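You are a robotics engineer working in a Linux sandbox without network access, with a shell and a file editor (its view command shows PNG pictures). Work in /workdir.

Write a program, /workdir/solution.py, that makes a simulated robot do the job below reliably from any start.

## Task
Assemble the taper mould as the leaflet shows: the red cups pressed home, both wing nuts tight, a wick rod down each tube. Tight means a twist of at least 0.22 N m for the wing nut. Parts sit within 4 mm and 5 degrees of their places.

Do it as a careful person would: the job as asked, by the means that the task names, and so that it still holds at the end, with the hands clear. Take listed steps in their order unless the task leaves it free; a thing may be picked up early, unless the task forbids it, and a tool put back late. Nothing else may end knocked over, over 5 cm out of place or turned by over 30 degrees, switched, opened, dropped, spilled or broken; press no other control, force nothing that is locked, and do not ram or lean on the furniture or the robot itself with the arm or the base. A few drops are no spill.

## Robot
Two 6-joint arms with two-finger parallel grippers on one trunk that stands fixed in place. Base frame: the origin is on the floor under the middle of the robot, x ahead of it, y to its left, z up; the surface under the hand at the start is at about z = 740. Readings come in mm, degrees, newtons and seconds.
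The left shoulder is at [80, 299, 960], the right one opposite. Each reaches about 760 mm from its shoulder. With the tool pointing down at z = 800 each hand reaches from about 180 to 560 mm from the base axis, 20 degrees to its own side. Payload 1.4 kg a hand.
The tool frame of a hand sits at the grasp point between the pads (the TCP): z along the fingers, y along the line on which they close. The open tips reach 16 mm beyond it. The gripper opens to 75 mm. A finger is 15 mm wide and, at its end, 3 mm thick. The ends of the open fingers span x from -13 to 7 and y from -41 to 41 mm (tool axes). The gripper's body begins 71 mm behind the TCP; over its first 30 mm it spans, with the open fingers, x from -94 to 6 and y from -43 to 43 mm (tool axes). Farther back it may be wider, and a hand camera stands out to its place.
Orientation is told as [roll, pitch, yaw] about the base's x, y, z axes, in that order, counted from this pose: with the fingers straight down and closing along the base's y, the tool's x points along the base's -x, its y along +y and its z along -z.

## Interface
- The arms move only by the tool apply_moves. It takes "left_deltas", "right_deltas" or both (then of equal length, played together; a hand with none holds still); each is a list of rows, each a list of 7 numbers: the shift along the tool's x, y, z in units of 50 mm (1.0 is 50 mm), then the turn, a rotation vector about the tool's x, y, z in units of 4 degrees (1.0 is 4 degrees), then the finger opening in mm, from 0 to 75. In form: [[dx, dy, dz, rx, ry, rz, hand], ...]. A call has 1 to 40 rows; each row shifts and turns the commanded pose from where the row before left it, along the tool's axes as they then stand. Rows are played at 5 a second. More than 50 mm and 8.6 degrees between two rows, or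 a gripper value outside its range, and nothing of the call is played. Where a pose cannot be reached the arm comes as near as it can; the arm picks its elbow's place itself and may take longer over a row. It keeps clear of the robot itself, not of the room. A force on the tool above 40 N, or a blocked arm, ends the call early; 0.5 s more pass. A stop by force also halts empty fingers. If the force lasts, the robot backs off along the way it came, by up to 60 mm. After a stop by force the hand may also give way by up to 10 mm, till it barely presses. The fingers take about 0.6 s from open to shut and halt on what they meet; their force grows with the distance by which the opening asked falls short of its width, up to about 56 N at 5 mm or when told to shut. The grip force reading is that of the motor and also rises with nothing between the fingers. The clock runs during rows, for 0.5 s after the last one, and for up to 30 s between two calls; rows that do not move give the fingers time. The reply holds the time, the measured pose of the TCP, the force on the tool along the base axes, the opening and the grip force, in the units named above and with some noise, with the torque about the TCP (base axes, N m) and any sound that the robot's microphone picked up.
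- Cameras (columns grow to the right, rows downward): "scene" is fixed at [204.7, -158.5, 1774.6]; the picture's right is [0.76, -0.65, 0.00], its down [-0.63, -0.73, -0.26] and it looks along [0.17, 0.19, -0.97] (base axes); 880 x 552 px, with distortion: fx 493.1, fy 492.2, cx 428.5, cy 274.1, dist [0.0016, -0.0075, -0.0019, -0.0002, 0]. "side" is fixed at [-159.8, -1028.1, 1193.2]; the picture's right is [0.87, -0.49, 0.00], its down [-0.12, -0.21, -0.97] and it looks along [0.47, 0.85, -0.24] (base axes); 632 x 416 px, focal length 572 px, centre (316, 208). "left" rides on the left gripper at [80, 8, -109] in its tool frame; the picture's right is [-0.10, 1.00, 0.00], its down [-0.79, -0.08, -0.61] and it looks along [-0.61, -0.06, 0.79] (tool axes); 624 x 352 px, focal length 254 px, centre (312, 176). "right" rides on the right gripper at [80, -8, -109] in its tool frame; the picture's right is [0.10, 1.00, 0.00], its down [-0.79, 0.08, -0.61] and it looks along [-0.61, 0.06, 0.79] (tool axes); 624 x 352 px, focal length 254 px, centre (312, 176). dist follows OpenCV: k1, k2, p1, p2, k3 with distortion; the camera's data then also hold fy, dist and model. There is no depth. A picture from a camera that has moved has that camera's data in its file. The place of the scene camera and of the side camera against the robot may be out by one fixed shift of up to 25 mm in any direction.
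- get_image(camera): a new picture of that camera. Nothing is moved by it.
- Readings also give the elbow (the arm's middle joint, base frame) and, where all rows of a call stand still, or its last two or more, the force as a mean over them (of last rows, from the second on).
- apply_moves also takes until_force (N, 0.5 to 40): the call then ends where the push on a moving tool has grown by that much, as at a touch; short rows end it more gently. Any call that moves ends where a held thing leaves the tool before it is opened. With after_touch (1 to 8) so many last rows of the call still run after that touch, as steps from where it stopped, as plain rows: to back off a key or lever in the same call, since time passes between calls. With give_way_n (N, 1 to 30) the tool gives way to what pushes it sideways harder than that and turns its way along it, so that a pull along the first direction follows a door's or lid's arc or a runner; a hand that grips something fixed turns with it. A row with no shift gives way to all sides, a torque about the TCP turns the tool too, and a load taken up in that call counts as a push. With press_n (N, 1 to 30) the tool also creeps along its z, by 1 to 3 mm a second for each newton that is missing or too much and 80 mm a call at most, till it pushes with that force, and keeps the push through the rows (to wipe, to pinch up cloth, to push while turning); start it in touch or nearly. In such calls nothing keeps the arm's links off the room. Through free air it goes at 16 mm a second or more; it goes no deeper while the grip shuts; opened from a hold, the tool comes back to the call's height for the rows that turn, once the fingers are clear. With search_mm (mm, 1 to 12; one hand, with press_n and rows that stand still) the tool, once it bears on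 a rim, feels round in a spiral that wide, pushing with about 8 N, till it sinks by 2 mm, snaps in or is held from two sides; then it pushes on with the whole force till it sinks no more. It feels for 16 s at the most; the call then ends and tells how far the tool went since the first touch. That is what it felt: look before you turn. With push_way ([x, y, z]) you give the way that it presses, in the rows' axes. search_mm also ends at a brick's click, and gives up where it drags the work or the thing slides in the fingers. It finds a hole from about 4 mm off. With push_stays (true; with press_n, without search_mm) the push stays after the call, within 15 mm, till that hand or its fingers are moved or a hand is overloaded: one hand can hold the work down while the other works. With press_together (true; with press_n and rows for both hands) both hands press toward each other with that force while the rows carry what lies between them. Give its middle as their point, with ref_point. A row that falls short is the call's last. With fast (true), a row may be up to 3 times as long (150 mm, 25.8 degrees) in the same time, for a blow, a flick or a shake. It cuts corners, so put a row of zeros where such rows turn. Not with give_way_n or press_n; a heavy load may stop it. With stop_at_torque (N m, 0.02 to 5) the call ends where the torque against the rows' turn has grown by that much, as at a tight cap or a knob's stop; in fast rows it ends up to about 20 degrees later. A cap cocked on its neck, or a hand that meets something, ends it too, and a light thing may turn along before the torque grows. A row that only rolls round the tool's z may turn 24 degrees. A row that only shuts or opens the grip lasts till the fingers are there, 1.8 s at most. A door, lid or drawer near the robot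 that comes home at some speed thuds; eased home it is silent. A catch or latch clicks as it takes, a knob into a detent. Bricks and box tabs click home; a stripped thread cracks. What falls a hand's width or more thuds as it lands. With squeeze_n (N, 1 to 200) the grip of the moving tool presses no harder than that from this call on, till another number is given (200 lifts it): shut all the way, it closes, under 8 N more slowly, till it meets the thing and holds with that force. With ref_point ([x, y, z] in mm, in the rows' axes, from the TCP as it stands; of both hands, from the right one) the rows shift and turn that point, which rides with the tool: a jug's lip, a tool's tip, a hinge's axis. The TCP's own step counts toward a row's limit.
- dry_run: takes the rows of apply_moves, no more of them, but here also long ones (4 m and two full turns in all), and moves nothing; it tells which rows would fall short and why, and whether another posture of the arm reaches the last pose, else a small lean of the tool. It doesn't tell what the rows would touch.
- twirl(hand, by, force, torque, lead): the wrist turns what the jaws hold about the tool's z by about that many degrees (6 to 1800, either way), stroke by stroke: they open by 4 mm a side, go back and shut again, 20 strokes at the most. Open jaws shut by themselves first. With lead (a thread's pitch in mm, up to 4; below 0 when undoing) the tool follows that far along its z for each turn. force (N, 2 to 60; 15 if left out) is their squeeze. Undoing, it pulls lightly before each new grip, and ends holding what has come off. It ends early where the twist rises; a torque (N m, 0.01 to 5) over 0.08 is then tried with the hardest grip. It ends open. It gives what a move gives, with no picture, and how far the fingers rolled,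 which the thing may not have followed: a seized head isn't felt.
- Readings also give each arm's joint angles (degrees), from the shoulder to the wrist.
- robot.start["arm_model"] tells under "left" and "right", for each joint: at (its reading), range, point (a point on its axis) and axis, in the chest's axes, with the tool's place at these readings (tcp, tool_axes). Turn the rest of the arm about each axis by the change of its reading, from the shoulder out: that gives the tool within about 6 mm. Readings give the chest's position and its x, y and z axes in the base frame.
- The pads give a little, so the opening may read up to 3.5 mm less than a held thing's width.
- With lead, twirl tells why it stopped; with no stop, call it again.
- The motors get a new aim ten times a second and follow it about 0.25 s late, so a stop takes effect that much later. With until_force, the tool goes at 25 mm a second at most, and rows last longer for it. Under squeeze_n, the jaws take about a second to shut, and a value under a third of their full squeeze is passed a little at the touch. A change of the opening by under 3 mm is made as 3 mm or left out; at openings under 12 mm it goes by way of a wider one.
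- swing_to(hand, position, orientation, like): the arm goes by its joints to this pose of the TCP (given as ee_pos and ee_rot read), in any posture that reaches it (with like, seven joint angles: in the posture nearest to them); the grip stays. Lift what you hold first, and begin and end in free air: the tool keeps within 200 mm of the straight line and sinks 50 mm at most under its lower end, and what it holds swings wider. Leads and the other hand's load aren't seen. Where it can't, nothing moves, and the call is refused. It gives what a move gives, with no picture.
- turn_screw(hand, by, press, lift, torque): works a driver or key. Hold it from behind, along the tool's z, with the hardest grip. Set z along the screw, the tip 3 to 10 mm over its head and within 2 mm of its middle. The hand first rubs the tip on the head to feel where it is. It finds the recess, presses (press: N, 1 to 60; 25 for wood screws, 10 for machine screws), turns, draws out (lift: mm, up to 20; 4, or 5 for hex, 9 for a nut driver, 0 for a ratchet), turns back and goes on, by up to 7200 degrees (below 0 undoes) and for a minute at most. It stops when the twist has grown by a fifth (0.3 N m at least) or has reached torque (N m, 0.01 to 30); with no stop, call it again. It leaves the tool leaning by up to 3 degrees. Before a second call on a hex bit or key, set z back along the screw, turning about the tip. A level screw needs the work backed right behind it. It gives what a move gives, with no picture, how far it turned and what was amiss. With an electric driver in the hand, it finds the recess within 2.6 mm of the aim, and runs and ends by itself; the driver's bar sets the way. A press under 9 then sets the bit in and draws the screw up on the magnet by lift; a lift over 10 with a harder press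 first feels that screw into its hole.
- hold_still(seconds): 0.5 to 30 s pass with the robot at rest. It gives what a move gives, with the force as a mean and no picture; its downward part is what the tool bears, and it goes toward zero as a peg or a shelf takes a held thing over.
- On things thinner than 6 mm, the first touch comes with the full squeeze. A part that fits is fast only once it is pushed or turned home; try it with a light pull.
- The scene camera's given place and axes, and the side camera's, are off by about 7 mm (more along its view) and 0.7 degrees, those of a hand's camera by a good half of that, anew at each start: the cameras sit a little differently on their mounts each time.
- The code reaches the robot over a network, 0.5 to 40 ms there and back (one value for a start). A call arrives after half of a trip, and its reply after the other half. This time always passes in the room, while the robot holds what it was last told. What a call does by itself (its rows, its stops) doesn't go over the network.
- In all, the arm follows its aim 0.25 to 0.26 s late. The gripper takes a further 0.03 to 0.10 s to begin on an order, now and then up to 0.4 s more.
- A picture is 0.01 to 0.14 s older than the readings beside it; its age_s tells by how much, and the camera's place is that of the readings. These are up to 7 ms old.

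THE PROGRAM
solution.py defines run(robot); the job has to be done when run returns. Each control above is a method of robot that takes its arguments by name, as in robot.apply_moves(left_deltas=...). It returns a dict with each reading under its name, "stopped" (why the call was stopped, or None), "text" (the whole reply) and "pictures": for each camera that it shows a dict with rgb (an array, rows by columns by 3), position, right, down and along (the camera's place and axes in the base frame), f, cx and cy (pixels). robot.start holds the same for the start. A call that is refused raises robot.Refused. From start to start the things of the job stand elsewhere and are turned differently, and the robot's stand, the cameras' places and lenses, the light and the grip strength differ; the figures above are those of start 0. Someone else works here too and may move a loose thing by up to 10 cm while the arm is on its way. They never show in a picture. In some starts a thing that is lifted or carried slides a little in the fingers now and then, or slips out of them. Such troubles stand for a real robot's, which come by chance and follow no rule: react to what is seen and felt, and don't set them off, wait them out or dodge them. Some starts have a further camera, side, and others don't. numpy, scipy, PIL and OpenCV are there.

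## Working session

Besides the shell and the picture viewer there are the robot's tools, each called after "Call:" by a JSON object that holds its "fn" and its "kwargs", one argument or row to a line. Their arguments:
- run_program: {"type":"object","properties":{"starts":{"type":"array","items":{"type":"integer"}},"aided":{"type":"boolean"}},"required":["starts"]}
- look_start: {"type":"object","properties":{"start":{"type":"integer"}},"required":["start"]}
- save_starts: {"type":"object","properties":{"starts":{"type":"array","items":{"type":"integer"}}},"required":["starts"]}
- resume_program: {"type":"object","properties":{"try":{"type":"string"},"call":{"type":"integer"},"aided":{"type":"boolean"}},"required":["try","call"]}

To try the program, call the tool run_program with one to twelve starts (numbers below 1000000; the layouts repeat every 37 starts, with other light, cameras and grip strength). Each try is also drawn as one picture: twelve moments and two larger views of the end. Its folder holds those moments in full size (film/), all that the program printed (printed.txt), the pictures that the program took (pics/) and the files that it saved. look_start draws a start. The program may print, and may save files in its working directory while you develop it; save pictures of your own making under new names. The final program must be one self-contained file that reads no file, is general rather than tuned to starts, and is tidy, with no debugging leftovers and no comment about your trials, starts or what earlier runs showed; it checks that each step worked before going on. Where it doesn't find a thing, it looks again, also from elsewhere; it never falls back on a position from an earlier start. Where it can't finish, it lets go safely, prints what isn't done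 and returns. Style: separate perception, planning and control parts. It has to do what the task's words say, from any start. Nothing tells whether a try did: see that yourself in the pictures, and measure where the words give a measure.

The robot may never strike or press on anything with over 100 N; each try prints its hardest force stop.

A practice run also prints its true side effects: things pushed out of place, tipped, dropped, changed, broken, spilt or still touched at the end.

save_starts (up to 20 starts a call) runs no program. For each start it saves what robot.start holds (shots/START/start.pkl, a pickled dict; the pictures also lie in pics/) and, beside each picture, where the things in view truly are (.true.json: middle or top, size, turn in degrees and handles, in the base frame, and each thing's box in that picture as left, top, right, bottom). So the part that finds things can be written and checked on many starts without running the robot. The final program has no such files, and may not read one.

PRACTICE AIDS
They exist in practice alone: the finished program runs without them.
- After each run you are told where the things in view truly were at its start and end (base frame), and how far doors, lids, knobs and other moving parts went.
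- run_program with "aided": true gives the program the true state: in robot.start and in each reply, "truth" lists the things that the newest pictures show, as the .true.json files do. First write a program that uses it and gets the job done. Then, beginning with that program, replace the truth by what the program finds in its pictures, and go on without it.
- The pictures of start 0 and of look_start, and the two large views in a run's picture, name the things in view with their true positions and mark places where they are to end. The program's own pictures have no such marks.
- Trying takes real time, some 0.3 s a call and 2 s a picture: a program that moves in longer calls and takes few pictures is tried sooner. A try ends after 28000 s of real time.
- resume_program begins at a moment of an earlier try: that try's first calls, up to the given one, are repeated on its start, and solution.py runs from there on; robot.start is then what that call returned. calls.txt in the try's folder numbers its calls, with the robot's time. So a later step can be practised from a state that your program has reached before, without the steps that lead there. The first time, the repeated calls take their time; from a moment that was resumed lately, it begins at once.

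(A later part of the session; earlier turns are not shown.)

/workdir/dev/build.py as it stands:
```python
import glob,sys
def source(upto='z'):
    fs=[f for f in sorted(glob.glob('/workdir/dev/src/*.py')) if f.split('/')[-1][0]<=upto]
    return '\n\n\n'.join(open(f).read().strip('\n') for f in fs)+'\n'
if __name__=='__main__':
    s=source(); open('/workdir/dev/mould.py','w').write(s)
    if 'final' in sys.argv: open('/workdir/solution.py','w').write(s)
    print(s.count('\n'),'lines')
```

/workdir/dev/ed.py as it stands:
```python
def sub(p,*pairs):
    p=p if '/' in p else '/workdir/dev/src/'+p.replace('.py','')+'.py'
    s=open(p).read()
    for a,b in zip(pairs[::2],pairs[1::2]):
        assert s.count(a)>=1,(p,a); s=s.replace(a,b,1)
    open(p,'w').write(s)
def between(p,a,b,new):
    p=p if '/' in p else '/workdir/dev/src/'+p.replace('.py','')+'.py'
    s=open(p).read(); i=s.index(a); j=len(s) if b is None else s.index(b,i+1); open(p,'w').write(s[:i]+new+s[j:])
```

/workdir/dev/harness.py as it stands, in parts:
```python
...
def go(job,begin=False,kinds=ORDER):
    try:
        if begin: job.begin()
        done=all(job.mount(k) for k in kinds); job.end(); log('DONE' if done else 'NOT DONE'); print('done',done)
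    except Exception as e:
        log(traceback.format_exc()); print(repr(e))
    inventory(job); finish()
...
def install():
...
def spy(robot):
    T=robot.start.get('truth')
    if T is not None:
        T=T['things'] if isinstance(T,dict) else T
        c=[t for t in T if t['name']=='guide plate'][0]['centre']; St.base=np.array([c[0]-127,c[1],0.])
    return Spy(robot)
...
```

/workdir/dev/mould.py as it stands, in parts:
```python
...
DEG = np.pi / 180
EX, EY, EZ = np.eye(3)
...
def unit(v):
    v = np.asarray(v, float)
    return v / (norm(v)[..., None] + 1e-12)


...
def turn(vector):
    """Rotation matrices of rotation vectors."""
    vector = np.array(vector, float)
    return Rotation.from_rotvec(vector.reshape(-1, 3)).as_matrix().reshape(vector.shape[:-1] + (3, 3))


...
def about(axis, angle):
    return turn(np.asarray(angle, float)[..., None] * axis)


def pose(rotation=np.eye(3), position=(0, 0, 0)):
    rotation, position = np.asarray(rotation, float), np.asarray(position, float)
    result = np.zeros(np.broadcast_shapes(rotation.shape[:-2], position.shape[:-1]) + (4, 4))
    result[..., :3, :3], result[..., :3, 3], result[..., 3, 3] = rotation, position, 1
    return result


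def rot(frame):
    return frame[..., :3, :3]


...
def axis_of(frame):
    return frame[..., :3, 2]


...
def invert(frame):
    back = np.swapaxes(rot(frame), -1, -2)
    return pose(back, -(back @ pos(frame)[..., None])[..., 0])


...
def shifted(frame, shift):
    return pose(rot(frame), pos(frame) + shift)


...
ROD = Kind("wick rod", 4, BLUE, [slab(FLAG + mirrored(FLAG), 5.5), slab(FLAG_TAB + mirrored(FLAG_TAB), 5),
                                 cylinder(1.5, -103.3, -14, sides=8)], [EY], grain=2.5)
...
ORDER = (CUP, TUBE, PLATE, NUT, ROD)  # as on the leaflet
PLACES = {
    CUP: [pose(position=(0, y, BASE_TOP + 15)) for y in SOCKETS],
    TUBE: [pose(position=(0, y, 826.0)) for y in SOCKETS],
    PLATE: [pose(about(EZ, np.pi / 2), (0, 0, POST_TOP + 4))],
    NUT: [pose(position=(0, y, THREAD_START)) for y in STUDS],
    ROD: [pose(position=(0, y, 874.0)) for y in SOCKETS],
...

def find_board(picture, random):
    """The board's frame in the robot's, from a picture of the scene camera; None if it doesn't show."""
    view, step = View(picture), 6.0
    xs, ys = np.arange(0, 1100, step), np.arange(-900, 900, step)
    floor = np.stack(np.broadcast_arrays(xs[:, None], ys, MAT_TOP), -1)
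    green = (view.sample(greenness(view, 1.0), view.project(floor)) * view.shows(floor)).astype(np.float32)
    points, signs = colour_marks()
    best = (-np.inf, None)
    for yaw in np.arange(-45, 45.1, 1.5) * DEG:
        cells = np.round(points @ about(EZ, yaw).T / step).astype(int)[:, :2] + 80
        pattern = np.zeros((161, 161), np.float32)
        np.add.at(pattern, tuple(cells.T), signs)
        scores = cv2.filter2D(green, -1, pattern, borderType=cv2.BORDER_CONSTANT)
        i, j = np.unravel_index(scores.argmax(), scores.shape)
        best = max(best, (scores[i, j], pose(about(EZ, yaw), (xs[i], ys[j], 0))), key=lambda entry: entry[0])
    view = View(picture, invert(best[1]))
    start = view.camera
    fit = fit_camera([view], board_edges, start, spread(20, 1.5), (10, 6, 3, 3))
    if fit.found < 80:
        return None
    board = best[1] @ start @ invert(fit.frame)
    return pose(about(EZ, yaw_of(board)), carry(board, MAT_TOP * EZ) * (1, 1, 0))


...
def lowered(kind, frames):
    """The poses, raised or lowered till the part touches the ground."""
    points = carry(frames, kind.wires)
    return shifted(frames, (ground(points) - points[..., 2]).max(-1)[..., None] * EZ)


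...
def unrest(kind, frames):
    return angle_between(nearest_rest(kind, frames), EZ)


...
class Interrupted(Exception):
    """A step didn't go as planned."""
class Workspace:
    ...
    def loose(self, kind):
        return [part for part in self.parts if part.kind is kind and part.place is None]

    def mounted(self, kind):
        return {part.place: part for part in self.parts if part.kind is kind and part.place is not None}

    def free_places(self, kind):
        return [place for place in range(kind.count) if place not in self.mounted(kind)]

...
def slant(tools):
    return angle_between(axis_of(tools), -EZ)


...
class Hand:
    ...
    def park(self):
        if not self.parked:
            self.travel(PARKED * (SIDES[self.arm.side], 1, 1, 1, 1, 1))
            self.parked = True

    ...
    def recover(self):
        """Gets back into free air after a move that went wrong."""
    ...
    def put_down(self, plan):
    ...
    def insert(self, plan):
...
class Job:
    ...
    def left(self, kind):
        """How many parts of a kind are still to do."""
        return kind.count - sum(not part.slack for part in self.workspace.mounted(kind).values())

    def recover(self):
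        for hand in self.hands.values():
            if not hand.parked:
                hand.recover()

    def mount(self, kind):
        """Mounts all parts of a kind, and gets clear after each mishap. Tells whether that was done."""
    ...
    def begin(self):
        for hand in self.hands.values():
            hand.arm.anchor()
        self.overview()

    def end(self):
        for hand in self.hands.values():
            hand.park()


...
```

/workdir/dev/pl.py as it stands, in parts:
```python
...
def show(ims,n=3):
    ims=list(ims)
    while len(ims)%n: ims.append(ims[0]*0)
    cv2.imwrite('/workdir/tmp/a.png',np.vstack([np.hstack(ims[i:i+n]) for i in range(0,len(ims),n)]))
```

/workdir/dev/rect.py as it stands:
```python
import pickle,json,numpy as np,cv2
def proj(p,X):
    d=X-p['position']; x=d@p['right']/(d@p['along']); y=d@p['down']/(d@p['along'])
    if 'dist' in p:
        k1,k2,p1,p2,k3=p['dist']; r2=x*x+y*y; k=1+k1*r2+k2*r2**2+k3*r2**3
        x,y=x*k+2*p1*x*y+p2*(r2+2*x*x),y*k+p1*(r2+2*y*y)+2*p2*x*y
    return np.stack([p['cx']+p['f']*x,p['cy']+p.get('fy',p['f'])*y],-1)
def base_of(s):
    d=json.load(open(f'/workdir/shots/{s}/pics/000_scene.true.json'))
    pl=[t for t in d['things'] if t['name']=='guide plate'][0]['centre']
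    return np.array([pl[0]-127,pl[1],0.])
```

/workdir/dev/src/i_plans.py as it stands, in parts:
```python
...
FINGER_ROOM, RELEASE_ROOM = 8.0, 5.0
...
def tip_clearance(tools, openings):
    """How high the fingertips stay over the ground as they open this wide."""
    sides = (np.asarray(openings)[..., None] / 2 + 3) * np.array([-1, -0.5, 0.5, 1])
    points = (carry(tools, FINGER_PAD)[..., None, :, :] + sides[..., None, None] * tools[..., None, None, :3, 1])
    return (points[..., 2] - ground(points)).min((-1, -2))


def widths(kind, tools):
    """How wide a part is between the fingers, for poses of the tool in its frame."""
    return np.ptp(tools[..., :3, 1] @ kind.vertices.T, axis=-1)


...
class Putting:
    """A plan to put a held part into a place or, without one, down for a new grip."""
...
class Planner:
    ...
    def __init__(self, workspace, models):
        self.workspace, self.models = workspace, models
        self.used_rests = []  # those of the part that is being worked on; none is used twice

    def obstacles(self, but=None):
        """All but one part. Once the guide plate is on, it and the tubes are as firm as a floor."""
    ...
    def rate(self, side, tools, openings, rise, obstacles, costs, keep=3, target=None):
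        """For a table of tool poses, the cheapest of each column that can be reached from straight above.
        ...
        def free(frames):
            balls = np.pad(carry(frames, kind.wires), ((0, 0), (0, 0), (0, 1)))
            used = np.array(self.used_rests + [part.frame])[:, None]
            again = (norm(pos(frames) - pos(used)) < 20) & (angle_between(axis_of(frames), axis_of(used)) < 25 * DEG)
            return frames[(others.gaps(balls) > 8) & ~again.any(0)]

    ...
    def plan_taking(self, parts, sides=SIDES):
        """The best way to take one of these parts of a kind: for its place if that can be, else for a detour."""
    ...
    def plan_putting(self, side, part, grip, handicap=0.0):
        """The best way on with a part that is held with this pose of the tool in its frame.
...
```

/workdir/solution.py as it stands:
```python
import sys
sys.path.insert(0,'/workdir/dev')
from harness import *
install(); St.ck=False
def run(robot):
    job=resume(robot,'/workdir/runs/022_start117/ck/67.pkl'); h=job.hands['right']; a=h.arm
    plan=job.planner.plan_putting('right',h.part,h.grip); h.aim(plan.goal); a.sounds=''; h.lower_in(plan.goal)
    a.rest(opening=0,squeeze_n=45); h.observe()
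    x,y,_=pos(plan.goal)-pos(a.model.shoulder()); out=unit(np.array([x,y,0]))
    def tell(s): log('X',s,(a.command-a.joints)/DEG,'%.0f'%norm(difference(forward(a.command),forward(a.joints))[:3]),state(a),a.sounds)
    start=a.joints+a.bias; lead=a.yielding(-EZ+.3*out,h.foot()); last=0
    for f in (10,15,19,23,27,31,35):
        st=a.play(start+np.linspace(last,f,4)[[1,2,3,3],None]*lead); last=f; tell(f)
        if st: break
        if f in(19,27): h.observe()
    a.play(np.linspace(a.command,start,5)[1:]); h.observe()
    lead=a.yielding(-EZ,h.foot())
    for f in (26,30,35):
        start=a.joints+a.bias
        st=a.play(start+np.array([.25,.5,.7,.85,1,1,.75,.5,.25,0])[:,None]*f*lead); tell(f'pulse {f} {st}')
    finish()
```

```bash
cd /workdir/dev; cat src/o_nuts.py src/p_job.py; cat harness.py; cat t17.py
```

```text
# ======================================================================================================
# Control: tightening a wing nut
# ======================================================================================================

SEATING_TORQUE, FINAL_TORQUE = 0.15, 0.48  # N m; the final one is as read, with the wrist's own friction
MOST_STROKES = 22


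class NutTurner:
    """Runs a nut down its stud in half turns, and tightens it."""

    def __init__(self, hand, nut, plan):
        self.hand, self.arm, self.nut, self.plan = hand, hand.arm, nut, plan

    @property
    def roll(self):
        return self.plan.roll(self.arm.tool)

    def joints(self, rolls, lift):
        return self.arm.model.solve(self.plan.tools(pos(self.nut.frame) + lift * EZ, rolls))[0]

    def sweep(self, roll, lift, **options):
        rolls = np.linspace(self.roll, roll, int(abs(roll - self.roll) / (5 * DEG)) + 2)[1:]
        return self.arm.follow(self.joints(rolls, lift), 34, **options)

    def note_turn(self, angle):
        x, y, height = pos(self.nut.frame)
        height = max(height + THREAD_PITCH * angle / (2 * np.pi), THREAD_END)
        self.nut.frame = pose(about(EZ, angle) @ rot(self.nut.frame), (x, y, height))

    def wrench(self):
        """Turns on in small steps with the hardest grip. Tells whether the nut became tight."""
        check(self.arm.rest(opening=0, squeeze_n=200))
        for roll in np.arange(self.roll, -SWEEP - 12 * DEG, -4 * DEG)[1:]:
            check(self.arm.play([self.joints(roll, -1.0) + self.arm.bias] * 3))
            if self.arm.moment[2] > FINAL_TORQUE:
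                return True
        return False

    def stroke(self, squeeze):
        """Grips the nut, turns it as far as the wrist goes and lets go. Tells whether it is tight."""
        arm = self.arm
        check(arm.rest(opening=0, squeeze_n=squeeze))
        if arm.width < 10:
            arm.rest(opening=WING_ROOM)
            raise Interrupted("the fingers missed the nut on its stud")
        start, by_wings = self.roll, arm.width > 30
        tight = bool(self.sweep(-SWEEP + 5 * DEG, -1.5, stop_at_torque=SEATING_TORQUE)) and not by_wings and self.wrench()
        self.note_turn(self.roll - start + (arm.width > 30) * np.pi / 2)
        check(arm.rest(opening=WING_ROOM))
        return tight

    def run(self):
        arm, nut, plan = self.arm, self.nut, self.plan
        self.hand.hover(plan.tools(pos(nut.frame), plan.first_roll(nut)), 25.0, WING_ROOM)
        self.hand.workspace.confirm(nut, self.hand.observe())
        if abs(plan.first_roll(nut) - self.roll) > 10 * DEG:
            check(self.sweep(plan.first_roll(nut), 25.0))
        tool = plan.tools(pos(nut.frame), plan.first_roll(nut))
        arm.settle(shifted(tool, 16 * EZ), FINGERTIPS, tolerance=1.0, tries=2)
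        arm.sink(shifted(tool, -1 * EZ), FINGERTIPS, step=3.0)
        for count in range(MOST_STROKES):
            if self.stroke(12 if count < 2 else 25):
                break
            check(self.sweep(plan.first_roll(nut), 0.5))
        else:
            raise Interrupted("the nut doesn't get tight")
        self.hand.rise(30)
        nut.frame[2, 3] = THREAD_END
        self.hand.workspace.confirm(nut, self.hand.observe())
        nut.fast = nut.frame[2, 3] < THREAD_END + 3
# ======================================================================================================
# The job
# ======================================================================================================

# Where each hand looks first, for the left one: the TCP's place, then the tool's tilt and roll in degrees.
SURVEY = (((-60, 260, 960), 0, 0), ((-20, 300, 960), 0, -90), ((-20, 300, 950), 5, 80), ((-40, 60, 950), 10, 0),
          ((-20, 60, 940), 15, -60), ((-60, 0, 930), 25, 50), ((-40, 150, 920), 0, 10))
SEARCH_POINTS = np.stack(grid([-160, 0, 170], [-370, -185, 0, 185, 370], [MAT_TOP]), 1)
CLOSE_LOOKS = [175, 220, 290]


class Job:
    def __init__(self, robot):
        self.robot, self.random = robot, np.random.default_rng(0)
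        self.board = find_board(robot.start["pictures"]["scene"], self.random)
        self.workspace = Workspace(self.board, self.random)
        arms = {side: Arm(robot, side, self.board, self.random) for side in SIDES}
        self.planner = Planner(self.workspace, {side: arm.model for side, arm in arms.items()})
        self.hands = {side: Hand(arm, self.workspace, self.planner) for side, arm in arms.items()}
        self.unsurveyed = list(SIDES)

    def hand(self, side):
        """The hand of a side, with the other one out of its way."""
        for other in self.hands.values():
            if other.arm.side != side:
                other.park()
        return self.hands[side]

    def overview(self):
        for hand in self.hands.values():
            hand.park()
        view = View(self.robot.get_image(camera="scene")["pictures"]["scene"], invert(self.board))
        for hand in self.hands.values():
            arm = hand.arm
            view.hide(link_pieces(arm.model.shoulder(), chain(arm.joints)[0]), 4)
            view.hide([carry(arm.tool, piece) for piece in hand_pieces(arm.width) + camera_pieces(arm.model.seat())], 4)
        view.camera = fit_camera([view], board_edges, view.camera, spread(20, 1.5), (10, 6, 3, 3)).frame
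        if self.workspace.prepare(view, "scene"):
            self.workspace.take_in(view)

    def survey(self, side):
        hand, mirror = self.hand(side), SIDES[side]
        model = hand.arm.model
        for place, tilt, roll in SURVEY:
            place = np.array(place) * (1, mirror, 1)
            x, y, _ = place - pos(model.shoulder())
            rotation = about(EZ, np.arctan2(y, x)) @ about(EY, -tilt * DEG) @ about(EZ, mirror * roll * DEG)
            hand.travel(raised(model.solve(pose(rotation @ FINGERS_DOWN, place))[0], np.array(0.0)), WIDE_OPEN)
            hand.observe()

    def inspect(self, point, poorness, distances, but=None):
        side, joints = self.planner.viewpoint(point, poorness, self.workspace.screens(but), distances)
        if side is not None:
            hand = self.hand(side)
            hand.travel(joints, WIDE_OPEN)
            hand.observe()

    def search(self, kind):
        """Looks for the missing parts of a kind: from high above, where one was last, then all over the table."""
        last = self.workspace.lost.pop(kind, MAT_TOP * EZ) * (1, 1, 0) + MAT_TOP * EZ
        self.overview()
        for point in [last, *SEARCH_POINTS[np.argsort(norm(SEARCH_POINTS - last))]]:
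            if not self.workspace.missing(kind):
                return
            way = unit(EZ + 0.3 * heading(self.random.uniform(0, 2 * np.pi)))
            self.inspect(point, lambda ways: 12 * (1 - ways @ way), [270, 330])
        self.workspace.lost.pop(kind, None)

    def fetch(self, kind):
        """Takes the part of a kind that is easiest to go on with."""
        for other in KINDS:
            due = other in self.workspace.lost or (other is kind and not self.workspace.loose(kind))
            if due and self.workspace.missing(other):
                self.search(other)
        parts, free = self.workspace.loose(kind), self.workspace.free_places(kind)
        if not free or any(part.slack for part in self.workspace.parts):
            return
        if kind is ROD:
            parts += [rod for place, rod in self.workspace.mounted(ROD).items() if place < free[-1]]
        if not parts:
            raise Interrupted(f"a {kind.name} is nowhere to be seen")
        for part in parts:
            self.workspace.sharpen(part)
        taking = self.planner.plan_taking(parts)
        if not np.isfinite(taking.cost):
            part = parts[self.random.integers(len(parts))]
            way = unit(EZ + 0.7 * heading(self.random.uniform(0, 2 * np.pi)))
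            self.inspect(part.middle, lambda ways: 6 * (1 - ways @ way), CLOSE_LOOKS, part)
            raise Interrupted(f"no way to take a {kind.name}")
        part = taking.part
        if kind is CUP and part.assurance < 0.5 and part.tilt > 20 * DEG:
            self.inspect(part.middle, lambda ways: 12 * (1 - abs(ways @ axis_of(part.frame))), CLOSE_LOOKS, part)
        else:
            self.hand(taking.side).take(taking)

    def put(self, hand):
        """Puts a held part into its place, or down for a new grip if it has to be or if this grip fails."""
        handicap = 4 * REGRIP_COST * max(hand.failures - (1 if hand.part.kind in (CUP, TUBE, NUT) else 3), 0)
        putting = self.planner.plan_putting(hand.arm.side, hand.part, hand.grip, handicap)
        if not np.isfinite(putting.cost):
            raise Interrupted(f"no way to put the {hand.part.kind.name} down")
        if putting.place is None:
            hand.put_down(putting)
        else:
            hand.insert(putting)

    def press(self, cup):
        taking = self.planner.plan_pressing(self.workspace.mounted(TUBE).get(cup.place, cup))
        if not np.isfinite(taking.cost):
            raise Interrupted("no way to press the cup")
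        self.hand(taking.side).press(taking, cup)

    def tighten(self, nut):
        turning = self.planner.plan_turning(nut)
        if not np.isfinite(turning.cost):
            raise Interrupted("no way to turn the nut")
        NutTurner(self.hand(turning.side), nut, turning).run()

    def step(self, kind):
        """Does the next thing for a kind of part."""
        holders = [hand for hand in self.hands.values() if hand.part]
        slack = [part for part in self.workspace.parts if part.slack]
        if self.unsurveyed:
            self.survey(self.unsurveyed[0])
            del self.unsurveyed[0]
        elif holders:
            self.put(holders[0])
        elif slack:
            (self.press if slack[0].kind is CUP else self.tighten)(slack[0])
        else:
            self.fetch(kind)

    def left(self, kind):
        """How many parts of a kind are still to do."""
        return kind.count - sum(not part.slack for part in self.workspace.mounted(kind).values())

    def recover(self):
        for hand in self.hands.values():
            if not hand.parked:
                hand.recover()

    def mount(self, kind):
        """Mounts all parts of a kind, and gets clear after each mishap. Tells whether that was done."""
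        steps, mishaps = 0, 0
        while self.left(kind) and steps < 20 + 10 * kind.count and mishaps < 8 + 2 * kind.count:
            steps += 1
            try:
                self.step(kind)
            except (Interrupted, self.robot.Refused) as mishap:
                print(f"Trying again: {mishap}.")
                mishaps += 1
                self.recover()
        return not self.left(kind)

    def begin(self):
        for hand in self.hands.values():
            hand.arm.anchor()
        self.overview()

    def end(self):
        for hand in self.hands.values():
            hand.park()


def run(robot):
    job = Job(robot)
    job.begin()
    done = all(job.mount(kind) for kind in ORDER)
    job.end()
    print("The mould is assembled." if done else
          "Not done: " + ", ".join(f"{job.left(kind)} x {kind.name}" for kind in ORDER if job.left(kind)))
"""dev harness: logging, checkpoints, truth comparison"""
import gzip,sys,pickle,time,os,traceback,functools
sys.path.insert(0,'/workdir/dev')
import importlib.util,shutil
if not os.path.exists('mould.py') and os.getcwd()!='/workdir': shutil.copy('/workdir/dev/mould.py','mould_used.py')
import mould
from mould import *
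cv2.setNumThreads(1)
np.set_printoptions(precision=1,suppress=True,linewidth=220)
NAME={'cup':CUP,'tube':TUBE,'nut':NUT,'rod':ROD,'plate':PLATE}
KN={k.name:k for k in KINDS}
Kind.__reduce__=lambda self:(kind_named,(self.name,))
def kind_named(n): return KN[n]
class St: calls=0; t=0; truth=[]; base=None; log=None; rec=[]; nv=0; job=None
def log(*a):
    if St.log is None: St.log=open('log.txt','w')
    print(f'{St.calls:4d} {St.t:4.0f}',*a,file=St.log,flush=True)
class Spy:
    def __init__(s,r): s.r=r; s.start=r.start; s.Refused=r.Refused; s.note(r.start)
    def note(s,rep):
        St.t=rep.get('t',St.t) or St.t
        T=rep.get('truth')
        if T is not None and St.base is not None:
            T=T['things'] if isinstance(T,dict) else T
            St.truth=[(next((k for n,k in NAME.items() if n in t['name']),None),np.array(t['centre'])-St.base,t['yaw'],t['tilt']) for t in T]
    def __getattr__(s,n):
        if n=='r': raise AttributeError
        f=getattr(s.r,n)
        def g(**k):
            rep=f(**k); St.calls+=1; s.note(rep)
            snd=[l for l in rep['text'].split('\n') if l.startswith('heard')]
            if snd or rep.get('stopped'): log('   !!',rep.get('stopped') or '',*snd)
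            return rep
        return g
    def __reduce__(s): return (int,(0,))
def centre(kind,frame): V=kind.vertices; return carry(frame,(V.min(0)+V.max(0))/2)
def vs_truth(kind,frame):
    c=centre(kind,frame); L=[t for t in St.truth if t[0] is kind]
    s=f'{kind.name.split()[-1]} {c} tilt {angle_between(axis_of(frame),EZ)/DEG:.0f}'
    if L:
        t=min(L,key=lambda t:norm(t[1]-c))
        if norm(t[1]-c)<40: s+=f' err {c-t[1]} ttilt {t[3]} tyaw {t[2]:.0f}'
    return s
def state(a):
    return f'tcp {pos(a.tool)} sl {slant(a.tool)/DEG:.0f} F {a.force} M {(a.moment*100).round().astype(int)} w {a.width} g {a.grip_force:.0f}'
def wrap(cls,name,after=None,before=None):
    if not hasattr(cls,name): return
    f=getattr(cls,name)
    @functools.wraps(f)
    def g(self,*a,**k):
        if before: before(self,*a,**k)
        t0=time.process_time(); r=f(self,*a,**k); St.cpu=time.process_time()-t0
        if after: after(self,r,*a,**k)
        return r
    setattr(cls,name,g)
def held(h): return ' held '+vs_truth(h.part.kind,h.arm.tool@invert(h.grip)) if h.part else ''
def after_observe(h,v,*a,**k):
    if v is None: log('  LOOK FAILED'); return
    f=getattr(v,'fit',None); s=f'  look{St.nv} {h.arm.side[0]} '+(f'{f.found}/{f.sought} s{f.surprise:.0f} m{pos(v.camera@invert(h.arm.model.seat()))-pos(h.arm.tool)}' if f else '')+f' cpu{St.cpu:.1f}'
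    if h.part and hasattr(v,'held'): s+=f' hf {v.held.found}/{v.held.sought} s{v.held.surprise:.0f} d{difference(v.held.frame,invert(h.grip))/[1,1,1,DEG,DEG,DEG]}'+held(h)
    log(s+' n='+''.join(str(len(h.workspace.loose(k))) for k in(CUP,TUBE,PLATE,NUT,ROD)))
    os.makedirs('views',exist_ok=True)
    w=copy.copy(v); w.likenesses={}; w.rgb=cv2.imencode('.png',v.rgb)[1]; w.free=cv2.imencode('.png',v.free)[1]
    w.side,w.width,w.seat,w.tool,w.truth=h.arm.side,h.arm.width,h.arm.model.seat(),h.arm.tool,St.truth
    w.hold=(h.part.kind,h.grip) if h.part else None; w.parts=[(p.kind,p.frame,p.place) for p in h.workspace.parts]
    pickle.dump(w,open(f'views/{St.nv:03d}.pkl','wb')); St.nv+=1
def load_view(path):
    w=pickle.load(open(path,'rb')); w.rgb=cv2.imdecode(w.rgb,1); w.free=cv2.imdecode(w.free,0); return w
def after_play(a,r,*x,**k): St.rec.append((St.calls,St.t,a.side,a.command,a.joints,a.bias,a.force,a.moment,a.width,a.tool))
def checkpoint(job,*a,**k):
    if not St.ck: return
    os.makedirs('ck',exist_ok=True)
    for h in job.hands.values(): h.arm.reply={k:v for k,v in h.arm.reply.items() if k!='pictures'}
    with gzip.open(f'ck/{St.calls}.pkl','wb',compresslevel=1) as f: f.write(pickle.dumps((job,St.calls,St.base)))
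    log('checkpoint',St.calls)
St.ck=True
View.__getstate__=lambda v:{**v.__dict__,'likenesses':{}}
def load_ck(path):
    b=open(path,'rb').read(); job,c,base=pickle.loads(gzip.decompress(b) if b[:2]==b'\x1f\x8b' else b); W=job.workspace
    if not hasattr(job.planner,'used_rests'):
        job.planner.used_rests=[]
        for h in job.hands.values(): h.place=None; h.failures=0; h.arm.sounds=''
        for p in W.parts: p.fast=p.__dict__.get('tight',False) or (p.kind is CUP and p.place is not None)
    if not hasattr(W,'lost'): W.lost={}; W.held=next((h.part for h in job.hands.values() if h.part),None); job.unsurveyed=[]
    return job,c,base
def go(job,begin=False,kinds=ORDER):
    try:
        if begin: job.begin()
        done=all(job.mount(k) for k in kinds); job.end(); log('DONE' if done else 'NOT DONE'); print('done',done)
    except Exception as e:
        log(traceback.format_exc()); print(repr(e))
    inventory(job); finish()
def resume(robot,path):
    job,St.calls,St.base=load_ck(path); job.robot=Spy(robot)
    for h in job.hands.values(): h.arm.robot=job.robot
    return job
def finish(): pickle.dump(St.rec,open('rec.pkl','wb')); log('cpu',round(time.process_time()))
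def install():
    wrap(Hand,'observe',after_observe); wrap(Arm,'play',after_play)
    wrap(Arm,'settle',lambda a,r,g,p=(0,0,0),**k:log('  settled',carry(a.tool,p)-carry(g,p),state(a)))
    wrap(Arm,'sink',lambda a,r,g,p=(0,0,0),*x,**k:log('  sunk',carry(a.tool,p)-carry(g,p),state(a)))
    wrap(Hand,'grasp',lambda h,r,p:log(' took',state(h.arm)),lambda h,p:log('TAKE',p.side,vs_truth(p.part.kind,p.part.frame),f'cost {p.cost:.1f} slant {slant(p.tool)/DEG:.0f} open {p.opening:.0f}'))
    wrap(Planner,'revised',lambda P,r,p:log('  revised',vs_truth(p.part.kind,p.part.frame)))
    wrap(Planner,'plan_taking',lambda P,r,*a,**k:log(f'planned cpu{St.cpu:.1f} {r.cost:.1f}'))
    wrap(Planner,'plan_putting',lambda P,r,s,p,g:log(f' PUT {r.place} cost {r.cost:.1f} cpu{St.cpu:.1f}',*( (pos(r.goal),f'slant {slant(r.goal@g)/DEG:.0f}') if r.goal is not None else ())))
    wrap(Hand,'press_home',lambda h,r,*a,**k:log('  pressed',state(h.arm)))
    wrap(Hand,'stir',lambda h,r,g,rad:log('  stirred',rad,f'{h.height_over(g):.1f}',state(h.arm)))
    wrap(Job,'inspect',lambda j,r,p,*a,**k:log(' inspected',p))
    wrap(Workspace,'_shown_in_place',lambda W,r,p,v:log(f'  confirm {p.kind.name} yaw {yaw_of(p.frame)/DEG:.0f} ev '+' '.join('%.2f'%x for x in r),vs_truth(p.kind,p.frame)) if p in W.parts or min(r)>.4 else None)
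    wrap(Arm,'push',lambda a,r,f,*x,**k:log('  pushed',f,state(a)))
    def conf(W,r,p,v):
        if hasattr(p,'check'):
            (sh,q),f=p.check; log(f'  confirm {p.kind.name} yaw {yaw_of(f.frame)/DEG:.0f} ev {sh:.2f} {q:.2f} fit {f.found}/{f.sought} d{difference(f.frame,p.frame)/[1,1,1,DEG,DEG,DEG]}',vs_truth(p.kind,p.frame))
    wrap(Workspace,'lose',None,lambda W,p:log('  LOSE',vs_truth(p.kind,p.frame)))
    wrap(Job,'search',lambda j,r,k:log(' searched',k.name,'missing',j.workspace.missing(k)),lambda j,k:log('SEARCH',k.name))
    wrap(Planner,'plan_turning',lambda P,r,n:log(f'TURN {r.side} lean {r.lean/DEG:.0f} cost {r.cost:.1f}'))
    wrap(NutTurner,'stroke',lambda t,r,s:log('  stroke',r,f'roll {t.roll/DEG:.0f} yaw {yaw_of(t.nut.frame)/DEG:.0f}',vs_truth(NUT,t.nut.frame),f'tcpz {pos(t.arm.tool)[2]:.1f}'))
    wrap(NutTurner,'wrench',lambda t,r:log('  wrenched',r,state(t.arm)),lambda t:log('  wrench',state(t.arm)))
    wrap(Job,'step',lambda j,r,k:checkpoint(j)); wrap(Job,'recover',lambda j,r:checkpoint(j))
    mould.print=lambda *a:log('INTERR' if 'again' in str(a[0]) else 'SAYS',*a)
    wrap(Hand,'let_go',lambda h,r,*a,**k:log('  let go',vs_truth(r.kind,r.frame),state(h.arm)))
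def spy(robot):
    T=robot.start.get('truth')
    if T is not None:
        T=T['things'] if isinstance(T,dict) else T
        c=[t for t in T if t['name']=='guide plate'][0]['centre']; St.base=np.array([c[0]-127,c[1],0.])
    return Spy(robot)
def inventory(job):
    for p in job.workspace.parts: log('   *',p.place,vs_truth(p.kind,p.frame))
"""planner on true layouts"""
from t14 import *
def true_parts(s,rng):
    P=[]
    for t in truth(s):
        k=kind_of(t); c=t['c']
        if k is None: continue
        if k is ROD: f=racked_rod(c[0])
        elif k is PLATE: f=resting_plate()
        elif k is NUT:
            R=about(EZ,t['yaw']*DEG)@about(EX,t['tilt']*DEG)
            if t['tilt'] in(95,153,154): R=R@about(EZ,22*DEG)
            f=lowered(k,pose(R,c-R@[0,0,5]))
        elif t['tilt']<5: f=pose(position=c)
        else:
            out=np.array([np.sign(c[0]),0,0.]) if abs(c[1])<385 and abs(c[0])>160 else EY
            if k is TUBE: f=pose(swing(EZ,out),c)
            else: f=pose(turn(np.cross(EZ,out)*t['tilt']*DEG),c)
        P.append(Part(k,f))
    return P
def world(s):
    rng=np.random.default_rng(0); v=SV[s][1]; W=Workspace(v.B,rng); W.prepare(prep(v),'scene'); W.parts=true_parts(s,rng)
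    M={a:ArmModel(sh,pose(position=(80,0,-109))) for a,sh in zip(SIDES,v.arms)}
    return W,Planner(W,M)
SV=pickle.load(open('/workdir/tmp/sv.pkl','rb'))
if __name__=='__main__':
  kinds=[k for k in(CUP,TUBE,PLATE,NUT,ROD)]; only=os.environ.get("K")
  for s in map(int,sys.argv[1:]):
    W,P=world(s); t0=time.time(); o=f'{s} {base_of(s)[:2].astype(int)}'
    for k in kinds:
        o+=" "+k.name.split()[-1][0].upper()+":"; n=0
        if only and o[-2] not in only:
            for p,i in zip(W.loose(k),P.free_places(k)): p.frame=PLACES[k][i]; p.place=i
        while W.loose(k) and n<10:
            n+=1; tk=P.plan_taking(W.loose(k))
            if not np.isfinite(tk.cost):
                o+=' FAIL'+str([(p.middle[:2].astype(int).tolist(),round(p.tilt/DEG)) for p in W.loose(k)])
                for p,i in zip(W.loose(k),P.free_places(k)): p.frame=PLACES[k][i]; p.place=i
                break
            pt=P.plan_putting(tk.side,tk.part,tk.grip)
            if not np.isfinite(pt.cost): o+=' NOPUT'; break
            o+=f" {tk.side[0]}{slant(tk.tool)/DEG:.0f}>{slant(pt.goal@tk.grip)/DEG:.0f}"
            if k is PLATE: o+=f' sk{np.arcsin(abs(tk.tool[2,1]))/DEG:.0f} off{abs(pos(tk.tool@pose(position=(-4,0,1)))[1]):.0f}'
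            if pt.place is None:
                o+='s'; f=pt.goal
                if k is PLATE: o+=str(pos(f)[:2].astype(int))+str(round(yaw_of(f)/DEG))
                if k in(NUT,CUP) and axis_of(f)[2]>.7: f=pose(swing(axis_of(f),EZ)@rot(f),pos(f))
                tk.part.frame=pt.goal if k is ROD and axis_of(f)[2]>.7 else lowered(k,levelled(k,f))
                if tk.part.tilt>.1: o+='L'
            else: tk.part.frame,tk.part.place=pt.goal,pt.place
    print(o,f'{time.time()-t0:.0f}s',flush=True)
```

```bash
cd /workdir/dev; python3 - <<'EOF'
from ed import *
sub('p_job','''    def __init__(self, robot):
        self.robot, self.random = robot, np.random.default_rng(0)
        self.board = find_board(robot.start["pictures"]["scene"], self.random)
''','''    def __init__(self, robot, board):
        self.robot, self.board, self.random = robot, board, np.random.default_rng(0)
''')
sub('p_job','''        if not np.isfinite(putting.cost):
            raise Interrupted(f"no way to put the {hand.part.kind.name} down")
        if putting.place is None:
            hand.put_down(putting)
''','''        if not np.isfinite(putting.cost):
            hand.put_down(self.planner.plan_riddance(hand.arm.side, hand.part, hand.grip, hand.arm.tool))
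        elif putting.place is None:
            hand.put_down(putting)
''')
between('p_job','    def end(self):',None,'''    def end(self):
        """Leaves the hands empty and clear of the work."""
        for hand in sorted(self.hands.values(), key=lambda hand: hand.part is None):
            for _ in range(3):
                try:
                    if hand.part:
                        hand.put_down(self.planner.plan_riddance(hand.arm.side, hand.part, hand.grip, hand.arm.tool))
                    hand.park()
                except (Interrupted, self.robot.Refused):
                    hand.recover()


def look_for_board(robot):
    for camera in ("scene", "scene", "left", "right"):
        board = find_board(robot.get_image(camera=camera)["pictures"][camera])
        if board is not None:
            return board
    return None


def run(robot):
    board = look_for_board(robot)
    if board is None:
        print("Nothing is done: the board with the mould is nowhere to be seen.")
        return
    job = Job(robot, board)
    try:
        job.begin()
        all(job.mount(kind) for kind in ORDER)
    finally:
        job.end()
    undone = [f"{job.left(kind)} x {kind.name}" for kind in ORDER if job.left(kind)]
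    print("Not done: " + ", ".join(undone) if undone else "The mould is assembled.")
''')
sub('e_board','''def find_board(picture, random):
    """The board's frame in the robot's, from a picture of the scene camera; None if it doesn't show."""''','''def find_board(picture):
    """The board's frame in the robot's, from a picture; None if it doesn't show."""''')
open('src/i_plans.py','a').write('''
    def plan_riddance(self, side, part, grip, tool):
        """The last resort for a held part: to be let go as it hangs, or tipped, as low over the mat as may be."""
        spots = np.array(self.spots(part))
        way = unit(np.cross(axis_of(tool), -EZ)) * np.linspace(0, 1, 5)[:, None] * slant(tool)
        rotations = (about(EZ, np.arange(0, 360, 30) * DEG)[:, None] @ turn(way) @ rot(tool @ invert(grip)))
        rotations = rotations.reshape(-1, 1, 3, 3)
        goals = lowered(part.kind, pose(rotations, spots - rotations @ part.kind.middle).reshape(-1, 4, 4))
        opening = widths(part.kind, grip) + 2 * RELEASE_ROOM
        falls = np.maximum(3 - tip_clearance(goals @ grip, opening), 0)
        goals = shifted(goals, falls[:, None] * EZ)
        costs = (falls / 3 + unrest(part.kind, goals) / (10 * DEG))[:, None]
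        cost, row = self.rate(side, (goals @ grip)[:, None], opening, 30, self.obstacles(but=part), costs, keep=30)
        return Putting(cost[0], goals[row[0] if np.isfinite(cost[0]) else 0])
''')
EOF
grep -n "find_board" *.py | grep -v "^mould" | head; cat > full.py <<'EOF'
import sys
sys.path.insert(0,'/workdir/dev')
from harness import *
install()
def run(robot):
    robot=spy(robot)
    go(Job(robot,look_for_board(robot)),True)
EOF
python3 - <<'EOF'
s=open('/workdir/dev/t17.py').read()
s=s.replace("P.free_places(k)): p.frame=PLACES[k][i]; p.place=i","W.free_places(k)): p.frame=PLACES[k][i]; p.place=i; p.fast=True")
s=s.replace("while W.loose(k) and n<10:\n            n+=1; tk=P.plan_taking(W.loose(k))","while W.free_places(k) and n<14:\n            n+=1; free=W.free_places(k); tk=P.plan_taking(W.loose(k)+[r for i,r in W.mounted(ROD).items() if k is ROD and i<free[-1]])")
s=s.replace("            pt=P.plan_putting(tk.side,tk.part,tk.grip)","            tk.part.place=None; W.parts.remove(tk.part); pt=P.plan_putting(tk.side,tk.part,tk.grip); W.parts.append(tk.part)")
s=s.replace("o+='s'; f=pt.goal","o+='s'; f=pt.goal; P.used_rests.append(f)")
s=s.replace("else: tk.part.frame,tk.part.place=pt.goal,pt.place","else: tk.part.frame,tk.part.place,tk.part.fast=pt.goal,pt.place,True; P.used_rests=[]; o+=f'#{pt.place}' if k is ROD else ''")
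open('/workdir/dev/t17.py','w').write(s)
EOF
python3 build.py; nproc; cat t14.py | head -20
```

```text
data.py:11:        st=pickle.load(open(f'/workdir/shots/{s}/start.pkl','rb')); B=find_board(st['pictures']['scene'],rng)
ex2.py:22:    rng=np.random.default_rng(0); B=find_board(robot.start['pictures']['scene'],rng)
t10.py:9:    B=find_board(st['pictures']['scene'],rng)
2594 lines
2
import sys,time; sys.path.insert(0,'/workdir/dev')
from data import *
np.set_printoptions(precision=1,suppress=True,linewidth=200)
NAME={'cup':CUP,'tube':TUBE,'nut':NUT,'rod':ROD,'plate':PLATE}
def kind_of(t): return next((k for n,k in NAME.items() if n in t['name']),None)
def centre(p):
    V=p.kind.vertices; return carry(p.frame,(V.min(0)+V.max(0))/2)
def compare(W,T,views=None,tol=12):
    left=list(W.parts); out=[]; errs=[]
    for t in T:
        k=kind_of(t)
        if not k: continue
        c=[p for p in left if p.kind is k and norm(centre(p)-t['c'])<tol]
        if c:
            p=c[0]; left.remove(p); errs.append((k.name,centre(p)-t['c'],p.tilt/DEG,t['tilt'],p))
        elif views is None or any(v.shows(t['c']+(41*EZ if k is TUBE and t['tilt']<5 else 45*EZ if k is ROD else 0)) for v in views): out.append(f"miss {k.name}{t['c'].astype(int)}/{t['tilt']}")
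    out+=[f"false {p.kind.name}{centre(p).astype(int)}/{p.tilt/DEG:.0f} q{evidence(p.views[0],p,W.screens(p))[1]:.2f}" for p in left]
    return out,errs
def prep(v):
    v.mat_colour,v.likenesses=None,{}
```

```bash
cd /workdir/dev; sed -i 's/find_board(st\[.pictures.\]\[.scene.\],rng)/find_board(st["pictures"]["scene"])/' data.py; export OMP_NUM_THREADS=1 OPENBLAS_NUM_THREADS=1; (python3 t17.py 0 1 2 6 8 > ../tmp/p1.txt 2>&1 &) ; timeout 500 python3 t17.py 11 16 21 34 35 > ../tmp/p2.txt 2>&1; sleep 20; cat ../tmp/p1.txt ../tmp/p2.txt
```

```text
0 [460  30] C: r0>0 l0>0 l38>53 l36>31sL l40>53 T: l8>8 l8>8 l15>15 l23>23 P: r26>26 sk14 off0 N: r36>46s l7>8 r0>0sL r48>45s r0>0 R: r45>45#3 r30>30#2 r23>23#1 r15>15#0 5s
1 [510  30] C: l8>8 l15>15 l23>23 l30>30 T: l8>8 l15>15 l23>23 l30>30 P: l33>33 sk14 off121s[104  41]-90 l26>26 sk14 off42 N: r0>0sL r48>45s l7>8 r24>24sL l48>45s r15>15 R: l53>53#3 r53>53#2 r38>38#1 r38>38#0 5s
2 [460 -20] C: r0>0 l0>0 l15>15 l23>23 T: l8>8 l15>15 l23>23 r15>15sL r37>53 P: r26>26 sk14 off0 N: r12>51s r0>0 r48>38sL l48>45s l7>8 R: r30>30#3 r23>23#2 r15>15#1 r30>30#0 6s
6 [ 510 -120] C: r8>8 l30>30 r30>30 l45>45 T: r8>8 l23>23 l30>30 l45>45 P: r33>33 sk14 off1 N: r4>4sL r48>45s r7>8 r48>44s l22>23 R: r30>30#3 r23>23#2 r23>23#1 r38>38#0 4s
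8 [460 -20] C: r0>0 l8>8 l27>48s r0>0 l38>38sL l15>56s r7>8 T: l8>8 r8>8 l15>15 l30>30 P: r26>26 sk14 off0 N: r27>35s l7>8 r0>0sL l48>45s r7>8 R: r38>38#3 r30>30#2 r23>23#1 r30>30#0 7s
11 [410 -20] C: r0>0 l0>0 l8>8 l8>8 T: l0>0 l15>15 l38>53 l38>53 P: r23>23 sk0 off0 N: r0>0sL r32>50s r0>0 r17>18sL r48>45s l0>0 R: r23>23#3 r15>15#2 r15>15#1 r8>8#0 6s
16 [460  30] C: l0>0 l8>8 l8>8 l23>23 T: l0>0 l8>8 l15>15 l38>53 P: l26>26 sk14 off0 N: r0>0sL r48>45s l7>8 r12>12sL r48>45s r7>8 R: l45>45#3 r45>45#2 r38>38#1 r30>30#0 5s
21 [410  30] C: l0>0 l8>8 l8>8 l27>48s r7>8 T: l0>0 r0>0 l0>0 l8>8 P: l30>30 sk0 off0 N: l48>34s l8>8 r16>3sL r36>49s r0>0 R: r38>38#3 r23>23#2 r15>15#1 r15>15#0 7s
34 [510  80] C: l8>8 l15>15 l15>15 l30>30 T: l15>15 l15>15 l23>23 l30>30 P: l22>22 sk22 off63s[104  42]90 l33>33 sk14 off43 N: r24>24sL r48>45s l7>8 r49>39sL r48>45s r22>23 R: l53>53#3 r38>38#0 l38>38#2 r45>45#1 r45>45#0 6s
35 [460 -20] C: r0>0 l0>0 r8>8 l15>15sL l52>38 T: l8>8 l15>15 l23>23 l30>30 P: r26>26 sk14 off0 N: r44>49s r7>8 r0>0sL l48>45s l0>0 R: r30>30#3 r23>23#2 r15>15#1 r23>23#0 5s
```

```bash
cd /workdir/dev; cp full.py ../solution.py; export OMP_NUM_THREADS=1 OPENBLAS_NUM_THREADS=1; nohup python3 t17.py $(seq 0 36) > ../tmp/pall.txt 2>&1 &
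```

```text
(no output)
```

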